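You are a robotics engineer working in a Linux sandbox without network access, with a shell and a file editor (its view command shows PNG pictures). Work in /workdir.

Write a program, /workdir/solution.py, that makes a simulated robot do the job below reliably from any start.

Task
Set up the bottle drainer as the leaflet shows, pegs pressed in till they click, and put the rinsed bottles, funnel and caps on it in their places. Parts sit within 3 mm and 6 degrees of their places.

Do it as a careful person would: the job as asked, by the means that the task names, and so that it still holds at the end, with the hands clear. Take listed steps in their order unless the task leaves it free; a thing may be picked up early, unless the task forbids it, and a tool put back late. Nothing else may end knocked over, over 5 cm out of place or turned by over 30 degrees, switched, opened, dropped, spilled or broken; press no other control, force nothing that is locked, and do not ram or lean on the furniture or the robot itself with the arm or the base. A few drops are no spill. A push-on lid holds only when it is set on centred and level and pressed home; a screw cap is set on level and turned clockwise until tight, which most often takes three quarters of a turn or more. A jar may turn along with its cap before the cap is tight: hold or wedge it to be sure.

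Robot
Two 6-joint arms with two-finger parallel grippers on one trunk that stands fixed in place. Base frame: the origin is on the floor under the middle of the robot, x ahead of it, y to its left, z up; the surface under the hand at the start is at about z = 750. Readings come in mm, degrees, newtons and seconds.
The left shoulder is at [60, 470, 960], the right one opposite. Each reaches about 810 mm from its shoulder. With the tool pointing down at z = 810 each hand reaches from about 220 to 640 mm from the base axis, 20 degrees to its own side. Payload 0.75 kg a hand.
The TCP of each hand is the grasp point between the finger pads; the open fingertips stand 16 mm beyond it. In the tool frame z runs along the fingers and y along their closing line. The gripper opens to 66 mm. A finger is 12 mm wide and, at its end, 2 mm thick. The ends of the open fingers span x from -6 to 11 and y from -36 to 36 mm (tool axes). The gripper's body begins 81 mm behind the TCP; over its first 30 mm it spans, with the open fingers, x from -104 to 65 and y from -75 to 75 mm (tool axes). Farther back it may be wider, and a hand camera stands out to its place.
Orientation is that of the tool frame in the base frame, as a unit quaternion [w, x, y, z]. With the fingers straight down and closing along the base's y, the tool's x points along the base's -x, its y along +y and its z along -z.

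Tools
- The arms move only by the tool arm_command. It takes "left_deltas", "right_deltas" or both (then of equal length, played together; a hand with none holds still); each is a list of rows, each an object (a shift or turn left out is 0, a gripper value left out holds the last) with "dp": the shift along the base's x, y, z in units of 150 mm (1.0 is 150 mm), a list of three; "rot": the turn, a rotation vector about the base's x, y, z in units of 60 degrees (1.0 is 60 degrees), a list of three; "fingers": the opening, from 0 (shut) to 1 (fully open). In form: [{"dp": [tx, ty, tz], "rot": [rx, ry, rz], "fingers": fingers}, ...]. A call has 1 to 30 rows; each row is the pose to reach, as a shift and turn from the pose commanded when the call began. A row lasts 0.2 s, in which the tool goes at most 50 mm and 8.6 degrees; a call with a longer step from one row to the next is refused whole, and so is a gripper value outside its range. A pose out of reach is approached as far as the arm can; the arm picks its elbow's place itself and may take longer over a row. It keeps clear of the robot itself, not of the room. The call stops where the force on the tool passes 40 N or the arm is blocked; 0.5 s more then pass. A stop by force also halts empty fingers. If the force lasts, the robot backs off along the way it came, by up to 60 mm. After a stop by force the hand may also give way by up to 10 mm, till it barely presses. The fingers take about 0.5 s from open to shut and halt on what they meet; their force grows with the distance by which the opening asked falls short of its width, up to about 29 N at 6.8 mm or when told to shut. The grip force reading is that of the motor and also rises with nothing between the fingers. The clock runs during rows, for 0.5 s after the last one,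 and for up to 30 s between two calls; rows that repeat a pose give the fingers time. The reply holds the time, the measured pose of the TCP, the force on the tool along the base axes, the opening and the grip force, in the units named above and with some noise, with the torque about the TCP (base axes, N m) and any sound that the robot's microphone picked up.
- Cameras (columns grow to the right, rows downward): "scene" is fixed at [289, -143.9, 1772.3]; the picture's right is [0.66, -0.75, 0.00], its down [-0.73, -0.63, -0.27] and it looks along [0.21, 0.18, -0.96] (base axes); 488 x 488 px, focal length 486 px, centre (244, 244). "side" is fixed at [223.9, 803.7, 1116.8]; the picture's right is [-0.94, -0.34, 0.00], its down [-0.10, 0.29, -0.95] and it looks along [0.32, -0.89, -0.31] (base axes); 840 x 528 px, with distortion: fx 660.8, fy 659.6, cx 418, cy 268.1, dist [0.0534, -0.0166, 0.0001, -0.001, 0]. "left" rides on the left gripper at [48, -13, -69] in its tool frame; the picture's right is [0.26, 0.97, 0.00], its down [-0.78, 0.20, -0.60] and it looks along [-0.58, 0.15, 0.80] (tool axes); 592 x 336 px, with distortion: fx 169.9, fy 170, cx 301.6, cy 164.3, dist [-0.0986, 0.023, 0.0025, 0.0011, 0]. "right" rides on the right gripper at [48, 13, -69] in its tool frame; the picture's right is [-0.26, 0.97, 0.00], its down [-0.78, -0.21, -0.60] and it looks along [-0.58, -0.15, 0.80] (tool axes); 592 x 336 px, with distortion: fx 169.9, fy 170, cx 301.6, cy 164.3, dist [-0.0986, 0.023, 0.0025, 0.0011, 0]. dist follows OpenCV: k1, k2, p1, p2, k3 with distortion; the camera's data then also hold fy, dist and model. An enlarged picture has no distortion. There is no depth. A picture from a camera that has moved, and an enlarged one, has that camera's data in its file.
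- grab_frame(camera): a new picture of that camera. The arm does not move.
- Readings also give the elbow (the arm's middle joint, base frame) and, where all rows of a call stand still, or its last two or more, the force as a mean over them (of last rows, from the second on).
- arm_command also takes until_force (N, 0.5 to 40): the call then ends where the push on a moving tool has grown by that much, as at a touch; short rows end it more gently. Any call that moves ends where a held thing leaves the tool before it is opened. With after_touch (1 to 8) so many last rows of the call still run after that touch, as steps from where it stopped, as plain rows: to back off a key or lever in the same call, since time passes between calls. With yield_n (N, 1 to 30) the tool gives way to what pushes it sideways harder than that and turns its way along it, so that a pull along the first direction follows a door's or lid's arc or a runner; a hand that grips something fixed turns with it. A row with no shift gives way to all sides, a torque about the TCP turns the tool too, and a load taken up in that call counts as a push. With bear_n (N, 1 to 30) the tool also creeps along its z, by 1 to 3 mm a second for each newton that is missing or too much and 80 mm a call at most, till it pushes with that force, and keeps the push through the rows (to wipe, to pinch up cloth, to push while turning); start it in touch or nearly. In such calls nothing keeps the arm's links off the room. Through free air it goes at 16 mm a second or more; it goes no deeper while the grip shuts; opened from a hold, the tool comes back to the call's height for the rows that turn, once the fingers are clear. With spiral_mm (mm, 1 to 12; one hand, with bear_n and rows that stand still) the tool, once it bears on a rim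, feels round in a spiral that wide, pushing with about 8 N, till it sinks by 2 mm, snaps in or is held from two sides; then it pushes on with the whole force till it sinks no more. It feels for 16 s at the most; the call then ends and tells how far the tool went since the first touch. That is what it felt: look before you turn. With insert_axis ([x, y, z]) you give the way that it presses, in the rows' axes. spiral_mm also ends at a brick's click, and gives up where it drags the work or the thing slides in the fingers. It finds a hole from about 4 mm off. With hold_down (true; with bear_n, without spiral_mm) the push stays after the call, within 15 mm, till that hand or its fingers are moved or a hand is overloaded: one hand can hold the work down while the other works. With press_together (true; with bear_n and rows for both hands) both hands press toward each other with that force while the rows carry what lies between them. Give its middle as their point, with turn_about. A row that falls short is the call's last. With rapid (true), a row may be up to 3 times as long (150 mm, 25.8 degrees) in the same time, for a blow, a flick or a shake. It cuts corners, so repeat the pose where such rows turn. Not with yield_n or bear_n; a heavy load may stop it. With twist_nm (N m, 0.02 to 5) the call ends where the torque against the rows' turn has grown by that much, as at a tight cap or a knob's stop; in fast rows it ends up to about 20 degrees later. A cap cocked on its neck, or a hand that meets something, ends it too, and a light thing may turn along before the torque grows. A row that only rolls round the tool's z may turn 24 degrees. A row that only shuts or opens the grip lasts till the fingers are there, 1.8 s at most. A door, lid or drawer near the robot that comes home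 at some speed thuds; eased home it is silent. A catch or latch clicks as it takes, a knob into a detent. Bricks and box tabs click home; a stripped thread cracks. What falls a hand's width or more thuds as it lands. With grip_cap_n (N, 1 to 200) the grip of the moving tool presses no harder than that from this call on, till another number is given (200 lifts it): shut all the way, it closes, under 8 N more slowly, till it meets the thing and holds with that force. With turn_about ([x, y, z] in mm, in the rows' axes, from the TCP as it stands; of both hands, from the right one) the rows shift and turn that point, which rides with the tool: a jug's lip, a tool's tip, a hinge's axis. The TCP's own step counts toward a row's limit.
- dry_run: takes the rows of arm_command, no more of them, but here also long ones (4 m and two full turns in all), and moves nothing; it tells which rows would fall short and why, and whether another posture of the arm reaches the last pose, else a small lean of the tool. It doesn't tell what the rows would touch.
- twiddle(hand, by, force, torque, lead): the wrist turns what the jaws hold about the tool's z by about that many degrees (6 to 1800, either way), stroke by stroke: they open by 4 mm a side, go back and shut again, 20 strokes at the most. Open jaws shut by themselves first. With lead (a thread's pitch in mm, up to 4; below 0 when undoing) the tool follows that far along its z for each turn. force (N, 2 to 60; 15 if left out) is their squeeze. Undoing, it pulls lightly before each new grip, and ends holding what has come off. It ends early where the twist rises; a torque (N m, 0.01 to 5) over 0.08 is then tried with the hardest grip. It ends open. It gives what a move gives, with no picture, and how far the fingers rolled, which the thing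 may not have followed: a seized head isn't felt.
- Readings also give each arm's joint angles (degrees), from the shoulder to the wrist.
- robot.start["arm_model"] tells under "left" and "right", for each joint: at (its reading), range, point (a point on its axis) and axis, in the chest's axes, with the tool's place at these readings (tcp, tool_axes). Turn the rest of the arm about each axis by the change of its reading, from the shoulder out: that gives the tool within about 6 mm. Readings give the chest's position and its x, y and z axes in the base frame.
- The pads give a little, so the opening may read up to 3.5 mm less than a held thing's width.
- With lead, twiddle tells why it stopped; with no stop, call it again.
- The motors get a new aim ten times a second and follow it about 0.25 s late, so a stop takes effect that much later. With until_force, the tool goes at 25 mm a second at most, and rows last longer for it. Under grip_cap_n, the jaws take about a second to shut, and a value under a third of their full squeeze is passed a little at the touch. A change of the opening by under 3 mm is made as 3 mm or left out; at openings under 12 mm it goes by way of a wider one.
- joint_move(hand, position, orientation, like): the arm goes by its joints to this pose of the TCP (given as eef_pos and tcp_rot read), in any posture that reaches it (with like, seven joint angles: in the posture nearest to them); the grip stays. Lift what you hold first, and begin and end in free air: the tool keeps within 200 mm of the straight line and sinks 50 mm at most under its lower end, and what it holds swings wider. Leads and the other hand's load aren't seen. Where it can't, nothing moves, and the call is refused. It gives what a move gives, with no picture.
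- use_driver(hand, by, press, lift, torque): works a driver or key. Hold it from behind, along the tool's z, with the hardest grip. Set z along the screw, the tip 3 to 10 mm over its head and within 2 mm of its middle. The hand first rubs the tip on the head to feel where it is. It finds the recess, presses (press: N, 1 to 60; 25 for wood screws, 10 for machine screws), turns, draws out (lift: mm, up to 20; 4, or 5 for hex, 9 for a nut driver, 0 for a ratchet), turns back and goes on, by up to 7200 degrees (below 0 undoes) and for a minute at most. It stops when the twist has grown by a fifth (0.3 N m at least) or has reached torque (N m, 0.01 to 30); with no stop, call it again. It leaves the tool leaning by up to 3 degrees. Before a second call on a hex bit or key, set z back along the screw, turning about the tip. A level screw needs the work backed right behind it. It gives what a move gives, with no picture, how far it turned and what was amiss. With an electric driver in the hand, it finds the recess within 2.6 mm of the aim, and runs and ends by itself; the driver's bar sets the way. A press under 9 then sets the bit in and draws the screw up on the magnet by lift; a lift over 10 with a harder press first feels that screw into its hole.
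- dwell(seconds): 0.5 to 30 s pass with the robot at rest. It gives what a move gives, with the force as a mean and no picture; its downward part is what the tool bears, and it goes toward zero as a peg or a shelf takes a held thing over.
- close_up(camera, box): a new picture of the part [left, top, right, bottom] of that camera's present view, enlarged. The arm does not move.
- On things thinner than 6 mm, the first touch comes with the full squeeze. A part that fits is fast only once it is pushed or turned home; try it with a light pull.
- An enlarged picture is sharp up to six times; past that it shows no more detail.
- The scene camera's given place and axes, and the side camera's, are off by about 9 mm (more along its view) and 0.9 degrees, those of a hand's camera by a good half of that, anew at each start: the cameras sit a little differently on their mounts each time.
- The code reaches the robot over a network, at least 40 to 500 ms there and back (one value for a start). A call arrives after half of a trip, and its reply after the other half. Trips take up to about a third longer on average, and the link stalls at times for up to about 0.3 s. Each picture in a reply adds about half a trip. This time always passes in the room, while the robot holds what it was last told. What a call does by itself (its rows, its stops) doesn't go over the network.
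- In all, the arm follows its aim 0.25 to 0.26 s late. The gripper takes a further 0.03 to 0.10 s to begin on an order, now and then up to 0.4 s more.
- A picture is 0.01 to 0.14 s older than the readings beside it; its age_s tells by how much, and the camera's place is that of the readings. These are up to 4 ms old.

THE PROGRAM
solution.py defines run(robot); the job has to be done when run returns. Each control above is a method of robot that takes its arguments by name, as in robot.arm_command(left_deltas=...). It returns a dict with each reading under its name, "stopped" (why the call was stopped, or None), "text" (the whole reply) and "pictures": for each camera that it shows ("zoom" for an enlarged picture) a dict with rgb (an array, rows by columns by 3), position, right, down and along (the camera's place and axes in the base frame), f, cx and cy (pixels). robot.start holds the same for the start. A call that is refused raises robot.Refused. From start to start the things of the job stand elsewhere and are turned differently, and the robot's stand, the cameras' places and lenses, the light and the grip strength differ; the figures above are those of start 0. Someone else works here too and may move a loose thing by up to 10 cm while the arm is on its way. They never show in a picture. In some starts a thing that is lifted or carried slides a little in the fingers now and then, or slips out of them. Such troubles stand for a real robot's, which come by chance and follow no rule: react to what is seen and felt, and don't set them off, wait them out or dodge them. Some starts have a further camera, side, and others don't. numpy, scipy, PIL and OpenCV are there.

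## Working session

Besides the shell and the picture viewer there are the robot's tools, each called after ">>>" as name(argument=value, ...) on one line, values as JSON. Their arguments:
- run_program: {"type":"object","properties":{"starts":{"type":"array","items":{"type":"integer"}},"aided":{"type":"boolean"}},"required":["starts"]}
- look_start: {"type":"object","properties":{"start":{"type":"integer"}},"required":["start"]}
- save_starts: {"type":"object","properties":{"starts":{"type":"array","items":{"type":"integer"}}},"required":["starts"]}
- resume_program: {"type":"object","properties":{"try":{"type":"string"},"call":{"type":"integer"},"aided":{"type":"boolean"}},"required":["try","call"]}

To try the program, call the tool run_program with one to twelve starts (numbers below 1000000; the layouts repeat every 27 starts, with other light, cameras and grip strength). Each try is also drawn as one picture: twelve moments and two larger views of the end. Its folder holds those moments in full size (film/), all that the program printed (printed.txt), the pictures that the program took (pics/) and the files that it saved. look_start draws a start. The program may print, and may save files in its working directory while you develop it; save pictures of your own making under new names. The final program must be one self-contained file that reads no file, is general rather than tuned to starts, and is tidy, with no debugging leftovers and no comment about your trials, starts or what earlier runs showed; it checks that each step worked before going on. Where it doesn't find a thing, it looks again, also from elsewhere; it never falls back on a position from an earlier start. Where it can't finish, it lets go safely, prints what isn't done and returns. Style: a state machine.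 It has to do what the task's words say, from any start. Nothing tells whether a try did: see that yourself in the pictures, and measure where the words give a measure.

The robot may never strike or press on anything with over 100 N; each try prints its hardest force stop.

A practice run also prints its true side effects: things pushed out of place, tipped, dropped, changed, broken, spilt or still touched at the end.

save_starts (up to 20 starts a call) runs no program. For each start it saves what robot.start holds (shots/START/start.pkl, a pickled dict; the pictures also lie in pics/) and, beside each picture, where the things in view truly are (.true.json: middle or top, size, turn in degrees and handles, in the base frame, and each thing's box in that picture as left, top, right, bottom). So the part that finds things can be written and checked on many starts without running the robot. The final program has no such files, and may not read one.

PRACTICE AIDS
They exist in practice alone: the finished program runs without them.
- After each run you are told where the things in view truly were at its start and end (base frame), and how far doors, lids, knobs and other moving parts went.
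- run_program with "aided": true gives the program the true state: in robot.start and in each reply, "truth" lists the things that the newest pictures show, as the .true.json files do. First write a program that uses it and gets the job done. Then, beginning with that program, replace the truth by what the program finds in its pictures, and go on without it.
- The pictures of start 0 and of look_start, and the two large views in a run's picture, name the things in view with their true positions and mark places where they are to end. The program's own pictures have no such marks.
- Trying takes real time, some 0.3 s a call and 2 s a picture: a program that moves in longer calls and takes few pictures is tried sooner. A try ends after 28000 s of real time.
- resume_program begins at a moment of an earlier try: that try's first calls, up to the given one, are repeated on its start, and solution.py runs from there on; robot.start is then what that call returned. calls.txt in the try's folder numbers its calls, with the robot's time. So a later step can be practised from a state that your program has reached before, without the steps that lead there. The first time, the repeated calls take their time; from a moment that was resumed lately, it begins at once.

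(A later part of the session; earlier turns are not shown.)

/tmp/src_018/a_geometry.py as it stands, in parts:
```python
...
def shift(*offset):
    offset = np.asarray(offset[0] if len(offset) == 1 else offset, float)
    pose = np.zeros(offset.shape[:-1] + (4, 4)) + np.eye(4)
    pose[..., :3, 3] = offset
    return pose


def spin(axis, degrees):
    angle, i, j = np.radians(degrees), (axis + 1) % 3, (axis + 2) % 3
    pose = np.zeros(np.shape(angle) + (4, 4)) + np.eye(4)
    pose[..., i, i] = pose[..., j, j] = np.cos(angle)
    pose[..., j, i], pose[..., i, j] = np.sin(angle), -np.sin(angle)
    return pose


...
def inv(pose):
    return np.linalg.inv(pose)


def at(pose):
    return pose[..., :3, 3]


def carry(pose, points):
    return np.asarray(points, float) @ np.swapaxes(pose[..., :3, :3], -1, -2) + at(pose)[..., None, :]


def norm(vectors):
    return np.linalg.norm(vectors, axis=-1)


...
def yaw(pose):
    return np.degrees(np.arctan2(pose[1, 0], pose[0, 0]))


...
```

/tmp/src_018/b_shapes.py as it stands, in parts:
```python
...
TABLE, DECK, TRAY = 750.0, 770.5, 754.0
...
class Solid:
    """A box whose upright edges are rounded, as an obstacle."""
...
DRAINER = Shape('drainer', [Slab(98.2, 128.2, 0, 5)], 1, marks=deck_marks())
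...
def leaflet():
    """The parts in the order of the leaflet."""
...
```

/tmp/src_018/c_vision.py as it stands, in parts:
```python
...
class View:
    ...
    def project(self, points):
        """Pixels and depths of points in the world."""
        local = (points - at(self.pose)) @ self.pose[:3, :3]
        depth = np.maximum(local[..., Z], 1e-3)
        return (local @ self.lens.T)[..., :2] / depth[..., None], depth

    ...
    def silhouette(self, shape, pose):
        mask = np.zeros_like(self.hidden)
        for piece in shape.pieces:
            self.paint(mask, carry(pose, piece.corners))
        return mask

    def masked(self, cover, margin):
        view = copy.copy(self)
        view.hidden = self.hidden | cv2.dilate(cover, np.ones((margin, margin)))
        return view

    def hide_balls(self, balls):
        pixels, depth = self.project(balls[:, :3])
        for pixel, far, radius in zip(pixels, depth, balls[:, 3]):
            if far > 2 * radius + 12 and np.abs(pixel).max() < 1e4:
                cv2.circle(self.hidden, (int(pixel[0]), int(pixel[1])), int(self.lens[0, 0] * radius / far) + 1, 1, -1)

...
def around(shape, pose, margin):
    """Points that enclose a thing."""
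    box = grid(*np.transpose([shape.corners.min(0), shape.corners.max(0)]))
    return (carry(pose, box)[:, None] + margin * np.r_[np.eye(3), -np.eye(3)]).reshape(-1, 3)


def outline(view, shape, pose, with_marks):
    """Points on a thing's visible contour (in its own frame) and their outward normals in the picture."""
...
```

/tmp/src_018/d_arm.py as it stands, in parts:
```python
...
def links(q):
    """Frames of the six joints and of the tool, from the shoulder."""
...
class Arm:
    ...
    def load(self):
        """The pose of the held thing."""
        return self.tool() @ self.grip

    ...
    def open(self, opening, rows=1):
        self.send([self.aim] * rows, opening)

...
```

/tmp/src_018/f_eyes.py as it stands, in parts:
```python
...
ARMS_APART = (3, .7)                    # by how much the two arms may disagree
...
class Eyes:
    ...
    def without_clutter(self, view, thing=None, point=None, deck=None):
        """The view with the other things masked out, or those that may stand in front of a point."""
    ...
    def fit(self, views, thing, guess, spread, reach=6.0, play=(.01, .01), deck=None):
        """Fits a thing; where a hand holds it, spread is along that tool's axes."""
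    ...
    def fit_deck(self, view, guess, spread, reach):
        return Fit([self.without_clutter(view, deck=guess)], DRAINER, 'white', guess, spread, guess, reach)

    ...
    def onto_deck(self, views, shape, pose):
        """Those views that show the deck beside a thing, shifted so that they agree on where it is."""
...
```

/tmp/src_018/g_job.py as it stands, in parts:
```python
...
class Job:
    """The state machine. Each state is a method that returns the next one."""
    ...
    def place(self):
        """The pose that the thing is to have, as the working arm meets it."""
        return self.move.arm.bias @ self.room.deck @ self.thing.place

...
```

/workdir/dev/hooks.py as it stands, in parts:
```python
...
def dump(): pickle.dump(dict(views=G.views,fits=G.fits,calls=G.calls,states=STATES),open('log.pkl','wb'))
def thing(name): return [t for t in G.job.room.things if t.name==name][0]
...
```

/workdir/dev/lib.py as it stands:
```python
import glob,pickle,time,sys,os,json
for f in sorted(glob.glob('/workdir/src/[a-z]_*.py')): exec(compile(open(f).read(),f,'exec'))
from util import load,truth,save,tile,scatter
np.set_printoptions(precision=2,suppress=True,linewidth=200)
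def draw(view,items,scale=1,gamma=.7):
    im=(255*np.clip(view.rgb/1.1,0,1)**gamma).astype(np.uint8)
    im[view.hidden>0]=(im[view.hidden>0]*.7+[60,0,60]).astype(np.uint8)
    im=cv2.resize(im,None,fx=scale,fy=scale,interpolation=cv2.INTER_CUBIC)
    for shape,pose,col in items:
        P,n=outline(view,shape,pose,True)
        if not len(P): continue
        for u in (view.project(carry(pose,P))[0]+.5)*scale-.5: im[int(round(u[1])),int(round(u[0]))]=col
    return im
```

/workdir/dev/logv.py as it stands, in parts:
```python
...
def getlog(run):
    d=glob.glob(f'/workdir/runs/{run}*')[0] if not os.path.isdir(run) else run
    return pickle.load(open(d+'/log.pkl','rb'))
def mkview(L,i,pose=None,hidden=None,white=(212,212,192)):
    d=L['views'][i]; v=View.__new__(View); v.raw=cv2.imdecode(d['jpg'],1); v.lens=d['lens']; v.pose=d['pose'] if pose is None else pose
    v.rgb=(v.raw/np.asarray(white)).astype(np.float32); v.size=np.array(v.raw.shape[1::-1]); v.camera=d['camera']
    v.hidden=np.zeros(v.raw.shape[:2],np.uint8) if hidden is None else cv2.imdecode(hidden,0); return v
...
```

```bash
cd /workdir/dev && cat > fin.py <<'EOF'
"""python fin.py RUN: true offsets of the placed things at the end (aided runs), with the program's own estimate"""
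from logv import *
def places(room_deck):
    return {t.name:room_deck@t.place@shift(0,0,t.shape.middle[Z]) for t in leaflet()}
def rel(tr):
    d=[t for t in tr if t['name']=='bottle drainer'][0]; D=shift(*d['centre'][:2],DECK)@spin(Z,d['yaw']+90); P=places(D); out={}
    for t in tr:
        key={'long peg':'long peg','rinsed cap':'cap ','cap rail':'cap rail','small funnel':'funnel'}.get(t['name'],t['name'][7:])
        c=[(norm(at(p)[:2]-t['centre'][:2]),n) for n,p in P.items() if key in n and (key!='cap ' or 'rail' not in n) and t is not d]
        if c and min(c)[0]<15:
            n=min(c)[1]; o=at(inv(P[n])@shift(t['centre'])); out[n]=(o,min(t['tilt'],180-t['tilt']),(t['yaw']-d['yaw']+90)%180-90)
    return out
if __name__=='__main__':
  for d in sorted(glob.glob(f'/workdir/runs/{sys.argv[1]}*'),key=lambda d:int(d.split('start')[1])):
    L=getlog(d); tr=[v['truth'] for v in L['views'] if v['camera']=='scene' and v['truth'] and v['truth'][0]['name']=='bottle drainer'][-1]
    st=L['states'][max(L['states'])]['things']; T={t.name:t for t in leaflet()}; s=''
    for n,(o,tilt,turn) in rel(tr).items():
        s+=f' | {n[:2] if "peg" in n else n.split()[0][:3]+n[4:5]*("cap" in n)} {o[0]:.1f},{o[1]:.1f} t{tilt}'
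        if st[n][1] is not None and 'peg' not in n:
            e=inv(T[n].place)@st[n][1]; m=carry(e,[T[n].shape.middle])[0]
            s+=f' ({m[0]:.1f},{m[1]:.1f} t{np.degrees(np.arccos(min(1,e[2,2]))):.0f})'+(f' y{turn:.0f}({(yaw(e)+90)%180-90:.0f})' if 'bottle' in n else '')
    print(d.split('start')[1],s)
EOF
python fin.py 018
```

```text
0  | capr -0.2,-1.1 t0 (0.5,0.9 t0) | pin 0.1,-0.6 t0 (0.4,0.1 t0) y-2(-1) | cap1 -1.8,-1.9 t0 (-1.5,-0.7 t1) | gre 0.3,0.8 t2 (0.4,1.4 t2) y-1(-1) | cap2 -1.0,-1.0 t3 | ora -0.1,-0.4 t0 (1.1,0.2 t1) y-2(-1) | pur -0.1,0.3 t0 (-0.6,0.7 t0) y2(1) | yel 0.1,0.0 t0 (-1.0,-0.5 t1) y0(-2) | fun 1.3,-0.8 t0 (0.8,-0.7 t1) | le 0.0,0.4 t0 | mi 0.2,0.1 t1 | ri 0.2,1.8 t1
1  | capr -0.5,0.6 t0 (0.0,0.4 t1) | cap1 -1.4,-2.0 t3 | gre -0.3,1.6 t1 (0.6,1.2 t1) y2(2) | ora -0.7,0.5 t1 (0.2,1.1 t1) y0(-1) | pur 0.0,-0.8 t0 (0.3,-0.5 t1) y-1(-2) | yel -0.5,0.7 t1 (-0.4,0.6 t1) y-3(-3) | fun -0.6,-1.0 t0 (0.1,-1.2 t0) | le -0.3,0.5 t0 | mi 0.3,0.1 t0 | ri -0.2,0.6 t1
2  | capr 0.0,1.0 t0 (-0.4,0.2 t0) | pin 0.0,0.0 t0 (-0.2,0.8 t0) y0(0) | gre -1.0,0.0 t0 (0.1,0.6 t1) y0(0) | pur -1.0,0.0 t0 (0.0,-0.3 t0) y-4(-3) | yel 5.0,-4.0 t1 | fun -2.0,1.0 t0 (-1.0,1.6 t0) | le 0.0,0.0 t0 | mi -1.0,0.0 t1 | ri 0.0,-1.0 t1
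3  | capr -0.1,-0.3 t0 (-0.2,-0.8 t1) | pin -0.6,0.1 t0 (0.5,0.3 t1) y-2(-1) | gre 0.9,1.8 t3 (0.6,2.0 t2) y1(-1) | ora 0.3,-0.5 t0 (0.6,0.3 t1) y-1(-1) | pur 1.0,-0.6 t0 (0.7,-0.7 t0) y-1(-3) | yel 0.7,0.3 t0 (0.1,0.4 t1) y-1(-2) | le -0.6,0.1 t1 | mi 0.1,-0.0 t0 | ri 0.9,1.8 t2
4  | le 0.2,0.1 t0 | mi -0.9,-1.0 t1 | ri -0.1,-1.0 t1
6  | capr -0.1,-0.9 t0 (-0.4,0.2 t1) | pin 0.5,-0.7 t0 (0.3,0.4 t0) y-1(-0) | gre -0.1,-0.2 t0 (0.7,0.9 t0) y-1(0) | cap1 0.7,0.4 t0 | ora 0.3,-0.3 t1 (0.0,0.6 t1) y-1(-0) | pur -1.0,-0.6 t2 (-0.6,0.3 t1) y-1(-0) | yel 0.8,-0.7 t0 (-0.1,-0.9 t0) y-3(-4) | le 0.3,1.3 t1 | mi -0.8,-1.0 t1 | ri 0.8,0.9 t1
8  | capr -0.1,0.6 t0 (0.1,0.9 t1) | pin 1.2,-0.9 t0 (1.1,0.1 t1) y-1(-1) | cap2 -0.6,-0.4 t2 | gre -0.1,-0.0 t0 (0.2,0.4 t0) y3(2) | ora 0.2,-1.2 t0 (0.1,-0.3 t1) y-2(1) | pur 1.0,-1.2 t1 (0.3,-1.0 t0) y-3(-3) | yel -0.1,-0.3 t0 (-0.6,-0.1 t1) y-2(-0) | fun -0.9,-2.0 t0 (-0.3,-1.2 t0) | le 0.2,-0.9 t1 | mi 0.1,-1.0 t0 | ri -1.1,-0.1 t0
10  | capr -1.8,0.9 t15 (1.3,0.2 t1) | gre -2.9,12.6 t15 | fun -1.7,1.5 t1 (-1.2,2.6 t0) | le -0.8,0.7 t1 | mi -0.7,1.8 t2 | ri 7.4,-9.3 t10
13  | capr 0.9,-0.6 t0 (0.7,-0.3 t1) | pin 0.8,0.2 t0 (0.5,0.8 t0) y-2(-2) | cap1 0.3,0.5 t0 (-0.6,0.4 t0) | gre 0.4,-0.1 t1 (-0.2,0.0 t1) y-2(-2) | cap2 0.6,0.4 t0 (-0.0,0.6 t0) | ora -0.3,0.7 t0 (-0.6,1.1 t1) y-1(-1) | yel 1.3,0.5 t1 (0.4,0.1 t1) y-1(-2) | fun -0.9,-0.0 t0 (-1.1,-0.1 t0) | le -0.2,-0.9 t1 | mi 0.1,0.0 t0 | ri -0.6,-0.1 t1
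15  | capr -0.1,0.6 t0 (0.7,0.7 t1) | pin 0.2,-0.9 t0 (0.7,-0.1 t0) y-2(-1) | gre -1.1,-0.1 t0 (0.7,-0.2 t1) y-2(-1) | cap1 1.9,-0.3 t3 | ora 0.1,-0.2 t0 (-0.0,0.7 t0) y-1(-1) | pur 0.0,-0.3 t0 (0.7,-0.3 t1) y-5(-3) | yel -0.2,0.7 t0 (0.7,0.8 t0) y-3(-2) | fun -2.0,1.0 t0 (-1.7,1.7 t0) | le 0.2,0.1 t0 | mi -1.0,1.0 t1 | ri -1.1,-0.1 t1
18  | le -0.6,0.0 t0 | mi 0.0,1.0 t0 | ri -0.4,1.0 t1
19  | capr -0.0,0.2 t0 (-0.3,0.6 t0) | pin 0.4,-1.0 t0 (0.1,-0.3 t0) y-2(-2) | cap1 0.5,-0.8 t0 (-0.5,-0.9 t1) | gre -0.4,-0.0 t0 (0.1,0.1 t1) y-7(-1) | cap3 -0.0,0.2 t4 | ora 0.4,-0.9 t1 (-0.4,-0.9 t1) y-4(-2) | pur 1.0,1.1 t0 (1.0,0.4 t1) y-2(1) | yel 0.6,-0.9 t0 (0.2,-0.9 t0) y-4(-1) | fun 1.0,-1.0 t0 (0.6,-1.3 t1) | le 0.4,-0.0 t0 | mi 0.0,-0.0 t0 | ri -0.4,-0.0 t0
```

```bash
cd /workdir/dev && cat > series.py <<'EOF'
"""python series.py RUN_startN name...: how the true pose of placed things changes"""
from fin import *
L=getlog(sys.argv[1]); last={}; D=None
for v in L['views']:
    tr=v['truth'] or []; d=[t for t in tr if t['name']=='bottle drainer']; D=d[0] if d else D
    if D is None: continue
    for n,(o,tilt,turn) in rel([D]+[t for t in tr if t['name']!='bottle drainer']).items():
        s=f'{o[0]:.1f},{o[1]:.1f},{o[2]:.0f} t{tilt} y{turn:.0f}'
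        if any(a in n for a in sys.argv[2:]) and last.get(n)!=s and o[2]<8: last[n]=s; print(v['n'],n,s,'|',D['centre'][:2],D['yaw'])
EOF
python series.py 018_start3 "right long" green; echo; python series.py 018_start0 "right long" green; echo;  python series.py 018_start19 green yellow orange
```

```text
111 right long peg -0.2,-0.1,-0 t1 y-46 | [447.0, -89.0] -87.0
194 right long peg -0.2,-0.1,-0 t0 y-46 | [447.0, -89.0] -87.0
337 right long peg 0.9,1.8,-0 t1 y-46 | [447.0, -89.0] -87.0
345 green bottle 3.0,3.7,2 t0 y-1 | [447.0, -89.0] -87.0
345 right long peg 1.9,2.8,-0 t2 y-47 | [447.0, -89.0] -87.0
346 green bottle 3.0,4.7,2 t0 y-1 | [447.0, -89.0] -87.0
355 green bottle 1.8,0.8,5 t1 y0 | [447.0, -89.0] -87.0
357 green bottle 0.8,0.8,5 t1 y0 | [447.0, -89.0] -87.0
361 green bottle 0.9,2.8,1 t2 y0 | [447.0, -89.0] -87.0
368 green bottle 1.9,1.8,3 t2 y0 | [447.0, -89.0] -87.0
375 green bottle 0.8,0.8,1 t0 y1 | [447.0, -89.0] -87.0
375 right long peg 0.9,2.8,-0 t2 y-47 | [447.0, -89.0] -87.0
380 green bottle 0.9,2.8,1 t2 y1 | [447.0, -89.0] -87.0
387 green bottle 0.9,2.8,6 t2 y1 | [447.0, -89.0] -87.0
392 green bottle 0.8,0.8,2 t1 y1 | [447.0, -89.0] -87.0
397 green bottle 0.9,2.8,1 t2 y1 | [447.0, -89.0] -87.0
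404 green bottle 2.0,3.8,7 t1 y2 | [447.0, -89.0] -87.0
412 green bottle 0.8,-0.2,1 t0 y1 | [447.0, -89.0] -87.0
412 right long peg 0.9,1.8,-0 t2 y-47 | [447.0, -89.0] -87.0
417 green bottle 0.9,1.8,1 t2 y1 | [447.0, -89.0] -87.0
424 green bottle 1.9,2.8,6 t2 y1 | [447.0, -89.0] -87.0
424 right long peg 0.9,2.8,-0 t2 y-47 | [447.0, -89.0] -87.0
428 green bottle 0.8,0.8,4 t0 y1 | [447.0, -89.0] -87.0
434 green bottle 0.9,1.8,1 t2 y1 | [447.0, -89.0] -87.0
441 green bottle 1.9,1.8,7 t2 y1 | [447.0, -89.0] -87.0
441 right long peg 0.9,1.8,-0 t2 y-47 | [447.0, -89.0] -87.0
446 green bottle 0.8,0.8,2 t1 y1 | [447.0, -89.0] -87.0
451 green bottle 0.9,1.8,1 t2 y1 | [447.0, -89.0] -87.0
458 green bottle 2.9,2.7,7 t2 y1 | [447.0, -89.0] -87.0
465 green bottle 0.8,-0.2,2 t0 y1 | [447.0, -89.0] -87.0
470 green bottle 0.9,1.8,1 t2 y1 | [447.0, -89.0] -87.0
477 green bottle 0.9,2.8,5 t2 y1 | [447.0, -89.0] -87.0
477 right long peg 0.9,2.8,-0 t2 y-47 | [447.0, -89.0] -87.0
479 green bottle 1.9,2.8,6 t2 y1 | [447.0, -89.0] -87.0
481 green bottle 0.8,-0.2,2 t0 y1 | [447.0, -89.0] -87.0
486 green bottle 0.9,1.8,1 t2 y1 | [447.0, -89.0] -87.0
614 right long peg 0.9,1.8,-0 t2 y-47 | [447.0, -89.0] -87.0
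615 green bottle 0.9,1.8,1 t3 y1 | [447.0, -89.0] -87.0

208 right long peg -2.6,-0.5,-0 t3 y46 | [522.0, 1.0] -95.0
266 right long peg -1.6,-0.4,-0 t2 y46 | [522.0, 1.0] -95.0
324 right long peg -0.6,-0.3,-0 t2 y46 | [522.0, 1.0] -95.0
340 right long peg -0.6,-0.3,-0 t1 y46 | [522.0, 1.0] -95.0
430 right long peg 1.3,0.9,-0 t0 y46 | [522.0, 1.0] -95.0
437 right long peg 0.4,-0.2,-0 t0 y47 | [522.0, 1.0] -95.0
460 right long peg 0.3,0.8,-0 t1 y47 | [522.0, 1.0] -95.0
468 green bottle 0.9,4.8,3 t0 y-2 | [522.0, 1.0] -95.0
468 right long peg 1.1,2.9,-0 t2 y47 | [522.0, 1.0] -95.0
477 green bottle 0.0,3.8,0 t0 y-2 | [522.0, 1.0] -95.0
477 right long peg 0.1,2.8,-0 t2 y47 | [522.0, 1.0] -95.0
479 right long peg 0.2,1.8,-0 t2 y47 | [522.0, 1.0] -95.0
483 green bottle -0.9,2.7,5 t1 y-1 | [522.0, 1.0] -95.0
483 right long peg 1.2,1.9,-0 t1 y47 | [522.0, 1.0] -95.0
489 green bottle 0.3,0.8,1 t2 y-1 | [522.0, 1.0] -95.0
496 green bottle 1.2,1.9,6 t2 y0 | [522.0, 1.0] -95.0
496 right long peg 0.2,1.8,-0 t1 y47 | [522.0, 1.0] -95.0
498 green bottle 1.2,1.9,7 t2 y0 | [522.0, 1.0] -95.0
500 green bottle 0.4,-0.2,3 t1 y0 | [522.0, 1.0] -95.0
505 green bottle 1.3,0.9,1 t1 y0 | [522.0, 1.0] -95.0
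512 green bottle 2.2,1.9,5 t1 y0 | [522.0, 1.0] -95.0
512 right long peg 1.2,1.9,-0 t1 y47 | [522.0, 1.0] -95.0
514 green bottle 3.2,2.0,5 t1 y0 | [522.0, 1.0] -95.0
520 green bottle -0.6,-0.3,2 t1 y-1 | [522.0, 1.0] -95.0
520 right long peg 0.2,1.8,-0 t1 y47 | [522.0, 1.0] -95.0
525 green bottle 0.3,0.8,1 t2 y-2 | [522.0, 1.0] -95.0
532 green bottle 0.1,2.8,6 t1 y-2 | [522.0, 1.0] -95.0
533 green bottle 0.1,2.8,6 t2 y-2 | [522.0, 1.0] -95.0
537 green bottle 0.4,-0.2,2 t1 y-1 | [522.0, 1.0] -95.0
542 green bottle 0.2,1.8,1 t2 y-1 | [522.0, 1.0] -95.0
580 green bottle 0.3,0.8,1 t2 y-1 | [522.0, 1.0] -95.0

306 green bottle -0.4,-0.0,1 t0 y-6 | [561.0, -42.0] -89.0
307 green bottle -0.4,1.0,1 t0 y-6 | [561.0, -42.0] -89.0
311 green bottle -0.4,-0.0,1 t0 y-7 | [561.0, -42.0] -89.0
422 orange bottle 1.4,-0.9,3 t0 y-2 | [561.0, -42.0] -89.0
427 orange bottle -0.6,-0.8,1 t2 y-4 | [561.0, -42.0] -89.0
463 yellow bottle -0.4,-0.9,3 t1 y-4 | [561.0, -42.0] -89.0
468 orange bottle 0.4,-0.9,1 t1 y-4 | [561.0, -42.0] -89.0
468 yellow bottle -0.4,0.1,1 t0 y-4 | [561.0, -42.0] -89.0
495 yellow bottle -0.4,-0.9,1 t0 y-4 | [561.0, -42.0] -89.0
647 yellow bottle 0.6,-0.9,1 t0 y-4 | [561.0, -42.0] -89.0
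```

```bash
cd /workdir/dev && cat > an21.py <<'EOF'
from fin import *
for d in sorted(glob.glob(f'/workdir/runs/{sys.argv[1]}*'),key=lambda d:int(d.split('start')[1])):
    L=getlog(d); tr=[v['truth'] for v in L['views'] if v['camera']=='scene' and v['truth'] and v['truth'][0]['name']=='bottle drainer']; R=rel(tr[-1] if 'start10' not in d else tr[len(tr)//3])
    S=L['states']; ks=sorted(S)
    for a,b in zip(ks,ks[1:]):
        st=S[a]
        if st['state']=='press' and 'long' in st['thing'] and S[b]['state']!='recover':
            h=st['move'][1]; A=st['arms'][h]; side=1 if h=='left' else -1
            tool=lambda q:shift(A['errors'][12:])@shift(60,470*side,960)@links(q+A['errors'][:6])[-1]
            T=[t for t in leaflet() if t.name==st['thing']][0]; P=A['bias']@st['deck']@T.place
            C=[c for c in L['calls'] if a<c['n']<=b and c['h']==h and c['who'] in('push','ease')]
            hgt=at(inv(A['grip']))[Z]; s=''
            for c in C[-3:]:
                e=inv(P)@tool(c['q'])@A['grip']; g=at(e@shift(0,0,hgt)); s+=' | g%5.1f%5.1f z%4.1f lean%5.1f%5.1f'%(g[0],g[1],e[2,3],*np.degrees(e[:2,2]))
            o,t,_=R[T.name]; print('%2s'%d.split('start')[1],T.name[:2],h[0],'hd%4.0f'%np.degrees(np.arctan2(*(inv(P)@tool(C[0]['q']))[[1,0],2])),s,'|| %4.1f %4.1f t%d'%(o[0],o[1],t))
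EOF
python an21.py 018
```

```text
 0 le l hd   0  | g  0.2 -0.4 z 5.8 lean -0.3 -0.2 | g -0.9  0.1 z-0.7 lean  0.1 -0.1 | g -1.0  0.3 z-0.2 lean  0.1 -0.2 ||  0.0  0.4 t0
 0 mi r hd  75  | g  0.4  1.7 z 4.9 lean -0.1 -0.2 | g  0.1  1.2 z-1.2 lean -0.2  0.3 | g  0.3  1.6 z-0.4 lean -0.2  0.3 ||  0.2  0.1 t1
 0 ri r hd   0  | g -0.7  0.2 z 4.7 lean -0.0  0.1 | g -2.4 -0.4 z-1.3 lean  0.7  0.0 | g -2.1 -0.8 z-0.9 lean  0.6  0.1 ||  0.2  1.8 t1
 1 le r hd  30  | g  0.6  0.4 z 8.3 lean -0.3 -0.6 | g  0.2  0.6 z 0.3 lean  0.4 -0.1 | g  0.2  0.9 z 0.4 lean  0.5 -0.0 || -0.3  0.5 t0
 1 mi r hd  15  | g  0.4  0.2 z 6.3 lean  0.0 -0.3 | g -0.6 -1.5 z-0.4 lean  0.6 -0.1 | g -0.7 -1.4 z-0.3 lean  0.6  0.1 ||  0.3  0.1 t0
 1 ri r hd   0  | g  0.7 -0.0 z 5.8 lean -0.5 -0.1 | g -1.0 -1.0 z-0.5 lean  0.1  0.1 | g -1.0 -0.8 z-0.4 lean  0.2  0.2 || -0.2  0.6 t1
 2 le l hd  29  | g -0.3 -1.2 z 5.8 lean  0.0 -0.0 | g -0.3 -1.3 z-0.3 lean  0.5  0.1 | g -0.0 -1.2 z-0.1 lean  0.7  0.1 ||  0.0  0.0 t0
 2 mi r hd  90  | g  0.8 -0.3 z 5.9 lean -0.4 -0.5 | g -0.0 -1.7 z 0.1 lean -0.2  0.0 | g -0.1 -1.7 z 0.1 lean -0.2  0.1 || -1.0  0.0 t1
 2 ri r hd   0  | g  1.2 -0.1 z 6.9 lean -0.3 -0.2 | g -0.0 -1.4 z-0.9 lean  0.4 -0.0 | g -0.1 -1.5 z-0.8 lean  0.7  0.1 ||  0.0 -1.0 t1
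 3 le r hd  75  | g  0.8  1.2 z 7.9 lean -0.4 -0.3 | g -0.9 -0.1 z-0.9 lean  0.1  0.4 | g -0.9  0.0 z-0.6 lean  0.5  0.5 || -0.6  0.1 t1
 3 mi r hd  90  | g  0.5  1.5 z 5.0 lean -0.1 -0.6 | g -0.2 -0.3 z-0.6 lean -0.3  0.0 | g -0.1 -0.3 z-0.4 lean -0.3 -0.0 ||  0.1 -0.0 t0
 3 ri r hd  74  | g  0.6  1.7 z 5.5 lean -0.3 -0.4 | g -0.7 -0.2 z-0.4 lean  0.1  0.2 | g -0.6 -0.2 z-0.3 lean  0.2  0.1 ||  0.9  1.8 t2
 4 le r hd  75  | g  0.2  0.9 z 2.0 lean -0.7  0.2 | g  0.1 -0.1 z-0.8 lean -0.3  0.5 | g  0.0 -0.1 z-0.4 lean -0.4  0.5 ||  0.2  0.1 t0
 4 mi r hd  75  | g  0.5 -0.1 z 5.8 lean  0.2 -0.2 | g -0.7 -1.9 z-0.4 lean  0.4  0.6 | g -0.9 -2.0 z-0.2 lean  0.6  0.6 || -0.9 -1.0 t1
 4 ri r hd  91  | g  0.4  0.4 z 6.0 lean  0.0 -0.2 | g  0.7 -1.0 z-0.3 lean  0.4  0.5 | g  0.6 -0.8 z-0.0 lean  0.4  0.4 || -0.1 -1.0 t1
 6 le r hd  75  | g  0.7 -1.2 z 6.8 lean  0.0 -0.4 | g -1.1 -3.7 z-1.1 lean  0.5  0.3 | g -1.6 -3.4 z-0.7 lean  0.6  0.2 ||  0.3  1.3 t1
 6 mi r hd  90  | g  0.7  1.2 z 7.4 lean -0.4 -0.2 | g -0.8 -0.6 z-0.7 lean -0.2  0.4 | g -0.7 -0.4 z-0.3 lean -0.3  0.4 || -0.8 -1.0 t1
 6 ri r hd  90  | g -1.2  0.2 z 5.9 lean  0.0 -0.1 | g -1.6 -0.9 z-0.3 lean  0.1  0.3 | g -1.6 -0.9 z 0.1 lean  0.2  0.4 ||  0.8  0.9 t1
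 8 le r hd  30  | g  1.0  0.2 z 6.3 lean  0.0 -0.2 | g -0.4 -1.5 z-0.6 lean  0.7 -0.0 | g -0.9 -1.1 z 0.4 lean  1.1  0.1 ||  0.2 -0.9 t1
 8 mi r hd   0  | g -0.6 -0.3 z 5.0 lean -0.0  0.3 | g -1.1 -0.8 z-0.9 lean  0.5  0.4 | g -1.2 -0.4 z-0.7 lean  0.6  0.4 ||  0.1 -1.0 t0
 8 ri r hd   1  | g  0.4  0.3 z 5.5 lean -0.4  0.1 | g -1.2 -0.2 z-0.7 lean  0.1  0.0 | g -1.3  0.0 z-0.6 lean  0.1  0.3 || -1.1 -0.1 t0
10 le r hd  -1  | g  0.1  0.3 z 5.1 lean -0.5  0.1 | g -0.7 -0.7 z-0.8 lean  0.1 -0.0 | g -1.0 -0.3 z-0.7 lean  0.3  0.1 ||  0.5 -0.3 t1
10 mi r hd 105  | g  0.9 -0.9 z 5.5 lean -0.3 -0.1 | g  0.3 -1.7 z-0.4 lean -0.3  0.2 | g  0.1 -1.3 z-0.4 lean -0.2  0.3 ||  0.5 -0.9 t1
10 ri r hd 105  | g  0.5 -0.9 z 5.0 lean -0.1 -0.0 | g  0.4 -0.8 z-0.5 lean -0.1  0.4 | g  0.3 -0.6 z-0.5 lean  0.0  0.3 ||  0.5 -0.5 t0
13 le r hd  29  | g  0.8  0.2 z 6.5 lean -0.5 -0.5 | g -1.7 -1.8 z 0.1 lean  0.2  0.2 | g -2.0 -1.6 z 0.2 lean  0.2  0.1 || -0.2 -0.9 t1
13 mi r hd  91  | g  1.0  0.1 z 5.9 lean -0.2  0.1 | g -0.4 -0.8 z-0.3 lean -0.1  0.7 | g -0.4 -0.7 z-0.4 lean -0.1  0.7 ||  0.1  0.0 t0
13 ri r hd   0  | g -0.1  0.2 z 7.4 lean -0.2 -0.3 | g -1.6 -0.5 z 0.0 lean  0.3  0.0 | g -1.7 -0.3 z-0.2 lean  0.4  0.2 || -0.6 -0.1 t1
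15 le r hd  15  | g  1.3  1.5 z 8.4 lean -0.5 -0.2 | g  0.4  1.1 z-0.0 lean -0.0 -0.1 | g  0.2  1.0 z 0.2 lean  0.2  0.1 ||  0.2  0.1 t0
15 mi r hd   0  | g  0.7  0.6 z 7.7 lean -0.3 -0.2 | g -1.0  0.6 z-0.5 lean  0.2 -0.1 | g -1.2  0.3 z-0.4 lean  0.2 -0.0 || -1.0  1.0 t1
15 ri r hd  74  | g -0.1  0.2 z 7.7 lean -0.2 -0.1 | g -1.5 -0.8 z-0.4 lean  0.0  0.3 | g -1.4 -0.8 z-0.3 lean  0.1  0.3 || -1.1 -0.1 t1
18 le r hd -15  | g  0.1  0.3 z 5.3 lean -0.3  0.0 | g -0.3 -0.6 z-0.1 lean -0.1 -0.2 | g -0.6 -0.1 z-0.4 lean -0.1 -0.1 || -0.6  0.0 t0
18 mi r hd 105  | g  0.9  1.4 z 5.5 lean -0.1 -0.4 | g  0.6  0.9 z-0.2 lean -0.0  0.1 | g  0.4  1.0 z-0.4 lean  0.0  0.0 ||  0.0  1.0 t0
18 ri r hd  90  | g  1.4  1.1 z 6.0 lean -0.1 -0.4 | g  0.3  1.0 z-0.0 lean -0.1  0.3 | g  0.3  1.0 z-0.3 lean  0.1  0.3 || -0.4  1.0 t1
19 le l hd -15  | g  0.5 -0.3 z 5.3 lean -0.1 -0.1 | g  0.2  0.4 z-0.7 lean  0.5 -0.0 | g  0.2  0.5 z-0.5 lean  0.4 -0.0 ||  0.4 -0.0 t0
19 mi r hd  60  | g  0.0  0.3 z 5.6 lean -0.1 -0.3 | g -0.9 -0.8 z-0.6 lean  0.4  0.2 | g -0.7 -0.7 z-0.6 lean  0.4  0.1 ||  0.0 -0.0 t0
19 ri r hd  61  | g -0.2  0.6 z 5.6 lean -0.0 -0.0 | g -1.9 -0.4 z-0.6 lean  0.4  0.4 | g -1.9 -0.4 z-0.6 lean  0.4  0.4 || -0.4 -0.0 t0
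```

```bash
cd /workdir/dev && tr() { grep -v "'scene'\]\|DRAINER\|settle" ../runs/$1/trace.txt | awk -F'[][ ]' -v a=$2 -v b=$3 '$2>=a && $2<=b' | sed 's/  */ /g; s/cpu.*//' | cut -c1-170; }; tr 018_start3 320 365; echo; tr 018_start19 285 312
```

```text
[320 559] fit#1432 BIG_BOTTLE green ['left', 'right'] sup 0.77/262 [-0.3 -0.1 0.2 0.8 0.5 -0.4] [ 1.9 0.5 1.7 -0. -0.3 -0.1]
[321 561] steer right err [-0.24 -0.19 0.08 0.03 0.06 0.12]
[322 563] steer right err [-0.68 -0.2 0.49 0.14 0.15 0.07]
[323 565] gripped right 44.6 N 12.0
[325 570] == align green bottle right h95 tilt65 head0 roll0 
[330 577] fit#1436 BIG_BOTTLE green ['right', 'scene', 'left'] sup 0.80/257 [-0.3 -0.1 2.6 3. -0.8 1. ] [-0.9 -2.1 -1.7 0.8 0.7 -0.2]
[330 577] measure slide 5.0 offset [ 2.3 -3.3 141.1] top [ 2. -1.8] turn [-0.6 -0.2 -3.6] bias [ 2.1 3.2 -1.4 0.5 -0.6 0.7]
[331 579] steer right err [-0.14 -0.54 -1. -0.46 0.32 -0.15]
[332 580] creep 1 [-0.7 -1.4 -1. ] -> [-0.4 -1. -0.8 -0.3 0.3 -0.2]
[335 580] fit#1440 BIG_BOTTLE green ['right', 'scene', 'left'] sup 0.75/253 [-0.1 0.1 0.1 0.7 0.1 0.4] [-0.3 -0.7 0.8 0.2 0.6 0. ]
[335 580] measure slide 0.5 offset [ 1. -0.6 128.2] top [ 1.6 -0.9] turn [ 0.1 0.3 -0.6] bias [ 2.3 4. -1.3 0.1 -0.6 0.2]
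[335 580] == lower green bottle right h94 tilt65 head0 roll0 
[336 582] steer right err [ 0.43 0.13 2.07 0.33 -0.15 -0.16]
[339 582] fit#1444 BIG_BOTTLE green ['right', 'scene', 'left'] sup 0.79/255 [ 0.1 0. -0.1 0.2 -0.2 0.1] [ 0.3 -0.1 1. 0.1 0.6 0. ]
[339 582] measure slide 0.3 offset [ 1.9 0.7 106.3] top [ 1. -0.2] turn [ 0.5 -0.4 -0.2] bias [ 2.6 4.3 -0.5 0.1 -0.5 0.1]
[340 586] steer right err [ 0.16 1.21 0.36 0.1 -0.08 0.49]
[341 588] steer right err [-0.32 -1.16 -0.2 -0.03 0.33 0.01]
[341 588] == set_down green bottle right h94 tilt65 head0 roll0 
[342 589] steer right err [-0.48 -0.45 -1.48 0.09 -0.04 -0.1 ]
[344 591] creep 2 [-0.5 -0.5 -1.5] -> [-0.4 -0. -2.4 -0.3 -0.1 -0.2]
[347 591] fit#1448 BIG_BOTTLE green ['right', 'scene', 'left'] sup 0.68/253 [ 0.1 0.1 -0.1 0.5 0.3 -0. ] [-3.2 4.1 2.7 0.1 0.2 0.1]
[347 591] measure slide 0.8 offset [2.2 3.5 2.3] top [1.9 4.4] turn [-0.4 -0.2 -0.7] bias [ 0.8 -0.2 -2.3 -0. -0.2 0.1]
[348 593] steer right err [-0.84 1.66 1.42 0.32 -0.06 0.39]
[354 599] creep 6 [-0.9 1.6 1.4] -> [ 0.5 0.5 2.8 0.4 -0.1 0.1]
[357 599] fit#1452 BIG_BOTTLE green ['right', 'scene', 'left'] sup 0.76/245 [-0.1 -0. 0.2 0.1 -0.1 0.2] [-0.1 -0.2 0.1 0. 0.4 0.1]
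[357 599] measure slide 0.4 offset [0.6 1.3 5.9] top [0.6 0.2] turn [0.5 0. 0. ] bias [ 1.4 -0. -2.3 -0. -0.4 0.1]
[358 600] steer right err [-1.03 0.22 0.22 0.23 0.11 -0.09]
[358 600] == let_go green bottle right h94 tilt65 head0 roll0 
[360 604] == check green bottle right h94 tilt65 head0 roll0 
[363 604] fit#1456 BIG_BOTTLE green ['right', 'scene', 'left'] sup 0.68/417 [ 1.2 1.7 2. 1.9 -0.6 -0.9] [ 0.7 0.2 -0.9 0. -0. -0. ]
[363 604] seat [ 1.59 4.42 1.12 1.82 -1.11 -1.03] miss [4.83 2.36]
[363 604] == adjust green bottle right h94 tilt65 head0 roll0 
[364 606] steer right err [-0.07 -2.64 -0.37 -0.29 0.05 0.02]
[365 608] steer right err [-0.99 -0.77 0.21 -0.09 0.05 -0.12]

[290 510] fit#253 BIG_BOTTLE green ['right', 'scene', 'left'] sup 0.87/247 [ 0.9 -0.2 -0.8 0.2 -1. -0.3] [-0.3 0.2 0.7 0.5 -0. -0.8]
[290 510] measure slide 1.6 offset [ 1.3 -1.9 139.7] top [-0.8 1.3] turn [-1.5 -1. 0.1] bias [-0.8 1.4 0.1 1. 0.1 -0. ]
[291 512] steer right err [-0.05 0.19 1.08 -0.18 -0.05 0.18]
[291 512] creep 0 [ 0. -0.1 1.1] -> [ 0. -0.1 1.1 -0.2 -0. 0.2]
[294 512] fit#257 BIG_BOTTLE green ['right', 'scene', 'left'] sup 0.90/239 [ 0.1 0.1 -0.1 -0.4 -0.2 -0.5] [ 0.2 1.4 0.2 0.5 0.1 -1. ]
[294 512] measure slide 0.5 offset [ -0.1 1.4 129.7] top [-0.2 2.3] turn [-0.5 -0.1 0.9] bias [-0.6 2.1 0.5 1.1 -0.1 -0.1]
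[294 512] == lower green bottle right h94 tilt55 head-0 roll0 
[295 514] steer right err [ 0.56 -1.24 -0.95 0.35 0.09 -0.12]
[298 514] fit#261 BIG_BOTTLE green ['right', 'scene', 'left'] sup 0.90/244 [-0.1 -0.2 0.1 -0.7 -0. -0.1] [-0.8 3.2 -0.5 -0.1 0.3 -0.2]
[298 514] measure slide 0.6 offset [ 0.4 4.7 105.2] top [0.9 1.3] turn [1.6 0.3 0.6] bias [-0.1 -0.4 -0.6 0.1 -0.3 -0.2]
[299 517] steer right err [-0.68 -0.11 -0.16 0.08 0.04 -0.08]
[300 519] steer right err [-0.33 1.4 0.03 0.09 0.11 0.3 ]
[300 519] == set_down green bottle right h94 tilt55 head-0 roll0 
[301 520] steer right err [-0.7 1.23 0.43 0.05 0.15 0.4 ]
[305 524] creep 4 [-0.6 1.2 0.4] -> [-0.2 0.5 -1.4 -0.1 0. 0.2]
[308 524] fit#265 BIG_BOTTLE green ['right', 'scene', 'left'] sup 0.79/198 [-0.3 0. 0.1 0.5 -0. 0.2] [ 0.1 0.2 0.5 0.2 0.1 -0.1]
[308 524] measure slide 0.6 offset [ 0.4 -0.1 1.4] top [-0.1 0.6] turn [-0.3 -0.2 -0.6] bias [ 0.2 -0. -0.2 0.2 -0.1 0. ]
[308 524] == let_go green bottle right h94 tilt55 head-0 roll0 
[310 528] == check green bottle right h94 tilt55 head-0 roll0 
```

```bash
cd /workdir/dev && cat > replay.py <<'EOF'
"""Replays logged looks with the present source."""
from fin import *
import types
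class Stub: pass
def world(L,n,start):
    """A job as it stood at the last state change before call n."""
    r=Stub(); r.start=load(start%27); j=Job(r); st=L['states'][max(k for k in L['states'] if k<n)]
    by={t.name:t for t in j.room.things}
    for a in j.arms:
        d=dict(st['arms'][a.name]); h=d.pop('held'); vars(a).update(d); a.held=h and by[h]
    j.room.deck=st['deck']; j.room.centre=st['centre']; j.eyes.scene=st['scene']; j.eyes.white=st['white']
    for k,v in st['solids'].items(): setattr(j.room,k,[Solid(*s) for s in v])
    for t in j.room.things: t.pose,t.seat,t.home,t.slot,t.done,t.tries=st['things'][t.name]
    j.thing=st['thing'] and by[st['thing']]; j.state=st['state']; j.used=[]
    def look(camera,points,whole=False):
        i=[i for i in j.ids if L['views'][i]['camera']==camera][0]; v=mkview(L,i,white=j.eyes.white[camera]); v.id=i
        far=carry(inv(v.pose),points)[:,Z].max()
        for arm in j.arms:
            balls=arm.balls(load=False)+[0,0,0,1.5 if arm.name==camera else 4]; v.hide_balls(balls[v.project(balls[:,:3])[1]<far])
        j.used.append(v); return v
    j.eyes.look=look
    return j
def pose_arms(j,L,i):
    for a in j.arms: a.q=L['views'][i]['q'][a.name]; a.opening=L['views'][i]['opening'][a.name]
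def true_offset(L,ids,thing,near):
    """True offset of the thing's middle from its place, tilt and turn"""
    tr=[t for i in ids for t in L['views'][i]['truth'] or []]; d=[t for t in tr if t['name']=='bottle drainer']
    name={'peg':'long peg','rail':'cap rail','cap':'rinsed cap','funnel':'small funnel'}.get(thing.shape.kind,'rinsed '+thing.name)
    c=[t for t in tr if t['name']==name and norm(t['centre']-near)<25]
    if not d or not c or 'short' in thing.name: return None
    t=min(c,key=lambda t:norm(t['centre']-near)); D=shift(*d[0]['centre'][:2],DECK)@spin(Z,d[0]['yaw']+90)
    return np.r_[at(inv(D@thing.place@shift(thing.shape.middle))@shift(t['centre'])),min(t['tilt'],180-t['tilt']),(t['yaw']-d[0]['yaw']+90)%180-90]
def compares(run,start):
    """Yields (job, arm, logged fit, index) for each three-camera comparison"""
    L=getlog(f'/workdir/runs/{run}_start{start}')
    for k,f in enumerate(L['fits']):
        if len(f['views'])>1 and f['shape']!='DRAINER' and L['views'][f['views'][0][0]+1]['camera']=='scene':
            i=f['views'][0][0]; j=world(L,L['views'][i]['n'],start); j.ids=[i,i+1,i+2]; pose_arms(j,L,i); arm=getattr(j,L['views'][i]['camera'])
            if j.state=='adjust': j.thing.seat=None; arm.held=j.thing
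            if arm.held: arm.grip=inv(arm.tool())@f['guess']
            j.L=L; j.true=true_offset(L,j.ids,j.thing,carry(f['pose'],[j.thing.shape.middle])[0])
            yield j,arm,f,k
def est(deck,thing,pose):
    e=inv(deck@thing.place)@pose
    return np.r_[carry(e,[thing.shape.middle])[0]-thing.shape.middle,np.degrees(np.arccos(min(1,e[2,2]))),(yaw(e)+90)%180-90]
STARTS=[0,1,2,3,4,6,8,10,13,15,18,19]
EOF
cat > an22.py <<'EOF'
from replay import *
import multiprocessing as mp
def one(s):
    out=[]
    for j,arm,f,k in compares('018',s):
        if j.true is None or f['support']<.6: continue
        t=j.thing; e=j.eyes; room=j.room; guess=f['guess']; pts=np.r_[around(DRAINER,room.deck,0),around(t.shape,guess,5)]
        own=e.look(arm.name,pts)
        try: others=e.onto_deck([e.look(c,pts) for c in('scene',arm.partner.name)],t.shape,guess)
        except Trouble: continue
        raw=e.look(arm.partner.name,pts)
        fo=e.fit([own],t,f['pose'],f['spread'],3); R={'own':est(room.deck,t,fo.pose)}
        fd=e.fit_deck(own.masked(own.silhouette(t.shape,guess),15),room.deck,[2,2,1.5,.25,.25,.3],4); sure=fd.support>.65 and fd.seen>80
        R['owndeck']=est(fd.pose,t,fo.pose) if sure else np.full(5,np.nan)
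        for v in others+[raw]:
            g=e.fit([own,v],t,f['pose'],f['spread'],6,ARMS_APART); n='scene' if v.camera=='scene' else 'raw' if v is raw else 'watch'
            if len(outline(e.without_clutter(v,t,at(guess)),t.shape,g.far,False)[0])>30: R[n]=est(room.deck,t,g.far)
        out.append((s,k,t.name,t.shape.kind,j.state,arm.name,j.true,R))
    return out
if __name__=='__main__':
    with mp.Pool(2) as p: out=sum(p.map(one,STARTS),[])
    pickle.dump(out,open('/tmp/an22.pkl','wb'))
EOF
time OMP_NUM_THREADS=1 OPENBLAS_NUM_THREADS=1 python an22.py; cat > an23.py <<'EOF'
from lib import *
out=pickle.load(open('/tmp/an22.pkl','rb'))
for name,sel in(('peg',lambda o:o[3]=='peg'),('rail',lambda o:o[3]=='rail'),('bottle high',lambda o:o[3]=='bottle' and o[6][2]>40),('bottle low',lambda o:o[3]=='bottle' and o[6][2]<40 and o[4]!='check'),('bottle seated',lambda o:o[3]=='bottle' and o[4]=='check'),('funnel',lambda o:o[3]=='funnel' and o[4]!='check'),('cap',lambda o:o[3]=='cap')):
    print(name)
    for m in('own','owndeck','scene','watch','raw'):
        E=np.array([o[7][m]-o[6] for o in out if sel(o) and m in o[7] and np.isfinite(o[7][m][0]) and o[0]!=10])
        if len(E): print('  %-8s n%3d mean'%(m,len(E)),E.mean(0),'sd',E.std(0),'p95xy %.1f'%np.percentile(norm(E[:,:2]),95))
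EOF
python an23.py
```

```text
peg
  own      n 81 mean [ 0.47  0.28 -0.65  0.28  0.03] sd [0.93 0.86 0.71 0.5  0.93] p95xy 2.3
  owndeck  n 68 mean [ 0.27  0.34 -0.24  0.32 -0.02] sd [0.81 0.68 0.54 0.49 0.94] p95xy 1.9
  scene    n  5 mean [ 0.51  0.77 -0.8  -0.07  0.22] sd [1.01 0.09 0.34 0.49 0.96] p95xy 1.8
  watch    n 81 mean [ 0.33 -0.23  0.01  0.1   0.03] sd [0.68 0.71 0.59 0.35 0.93] p95xy 1.9
  raw      n 81 mean [ 0.17 -0.31 -0.3   0.09  0.03] sd [0.85 0.77 0.75 0.34 0.93] p95xy 2.2
rail
  own      n 80 mean [ 0.27  0.35  8.76 -2.37 -0.03] sd [2.22 0.59 0.76 9.1  0.38] p95xy 6.1
  owndeck  n 47 mean [ 0.69  0.29  8.8  -4.38 -0.04] sd [ 2.25  0.52  0.71 11.15  0.41] p95xy 5.7
  scene    n 80 mean [ 0.72 -0.42  9.92 -1.71 -0.05] sd [2.67 0.6  1.61 9.46 0.37] p95xy 6.2
  watch    n 80 mean [ 0.55  2.12  9.45 -2.   -0.04] sd [2.05 2.4  1.96 9.1  0.36] p95xy 8.5
  raw      n 80 mean [ 0.7   2.22  9.37 -1.96 -0.08] sd [2.22 2.28 1.98 9.02 0.39] p95xy 8.4
bottle high
  own      n118 mean [ 0.99  0.02 -0.48  1.27  2.07] sd [0.9  0.8  0.85 1.56 1.19] p95xy 2.7
  scene    n 74 mean [ 0.46  1.18 -0.37  1.08  1.26] sd [1.87 1.06 1.25 1.74 1.17] p95xy 4.3
  watch    n118 mean [-0.12 -1.16  0.23  0.11  1.86] sd [0.83 1.52 0.72 0.53 1.44] p95xy 4.3
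  raw      n118 mean [-0.09 -1.24  0.06  0.12  1.86] sd [0.97 1.58 0.87 0.53 1.41] p95xy 4.3
bottle low
  own      n 86 mean [ 0.97 -0.07 -0.62  0.79  0.68] sd [0.77 0.6  1.   1.09 1.32] p95xy 2.3
  owndeck  n  5 mean [0.81 0.38 0.59 1.48 1.51] sd [0.37 0.63 0.39 0.44 1.26] p95xy 1.5
  scene    n 52 mean [ 0.58  1.31 -0.68  2.33  0.23] sd [3.3  1.04 1.38 2.98 1.35] p95xy 7.2
  watch    n 86 mean [-0.5   0.06 -0.07  0.06  0.64] sd [1.52 1.15 0.69 0.56 1.36] p95xy 5.0
  raw      n 86 mean [-0.31 -0.01 -0.32  0.09  0.64] sd [1.47 1.08 0.84 0.58 1.36] p95xy 4.8
bottle seated
  own      n 58 mean [ 1.36 -0.02 -0.81  0.67  0.6 ] sd [0.92 0.52 1.02 0.8  1.97] p95xy 2.9
  owndeck  n  7 mean [ 1.13 -0.07 -0.36  0.4  -0.03] sd [0.5  0.38 0.94 0.52 2.02] p95xy 1.7
  scene    n 58 mean [ 0.7   0.78 -1.13  1.1   0.26] sd [1.59 0.98 1.1  1.3  1.21] p95xy 4.5
  watch    n 58 mean [ 0.06  0.07 -0.35  0.31  0.5 ] sd [0.62 1.39 0.56 0.41 2.28] p95xy 3.1
  raw      n 58 mean [ 0.22 -0.07 -0.58  0.3   0.38] sd [0.6  1.26 0.8  0.4  2.19] p95xy 2.9
funnel
  own      n 15 mean [ 0.7  -0.01 -0.02  0.25 -1.41] sd [0.78 0.54 0.38 0.43 2.41] p95xy 2.0
  scene    n 11 mean [ 0.62  0.39 -0.02  0.34 -1.4 ] sd [0.58 0.45 0.34 0.34 2.8 ] p95xy 1.6
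  watch    n 15 mean [ 0.19  0.6  -0.23  0.49 -1.41] sd [0.72 2.51 1.33 0.63 2.41] p95xy 4.5
  raw      n 15 mean [ 0.14  0.36 -0.65  0.54 -1.41] sd [0.74 2.25 1.44 0.64 2.41] p95xy 4.1
cap
  own      n 27 mean [-1.96 -1.    1.93  0.17  7.17] sd [2.11 1.25 1.02 1.66 6.02] p95xy 6.1
  owndeck  n 25 mean [-2.26 -0.85  2.04  0.42  6.82] sd [1.92 1.16 0.96 1.41 6.14] p95xy 5.9
  scene    n  2 mean [-0.76  0.18  0.46  1.39  0.44] sd [0.11 0.11 0.07 0.18 0.55] p95xy 0.9
  watch    n 10 mean [-0.32  0.19  0.9  -0.52  7.87] sd [0.44 0.66 0.61 1.55 5.3 ] p95xy 1.5
  raw      n 10 mean [ 0.26  0.38  0.44 -0.58  7.87] sd [0.72 0.65 0.84 1.6  5.3 ] p95xy 1.7
real	0m52.890s
user	1m36.860s
sys	0m2.385s
```

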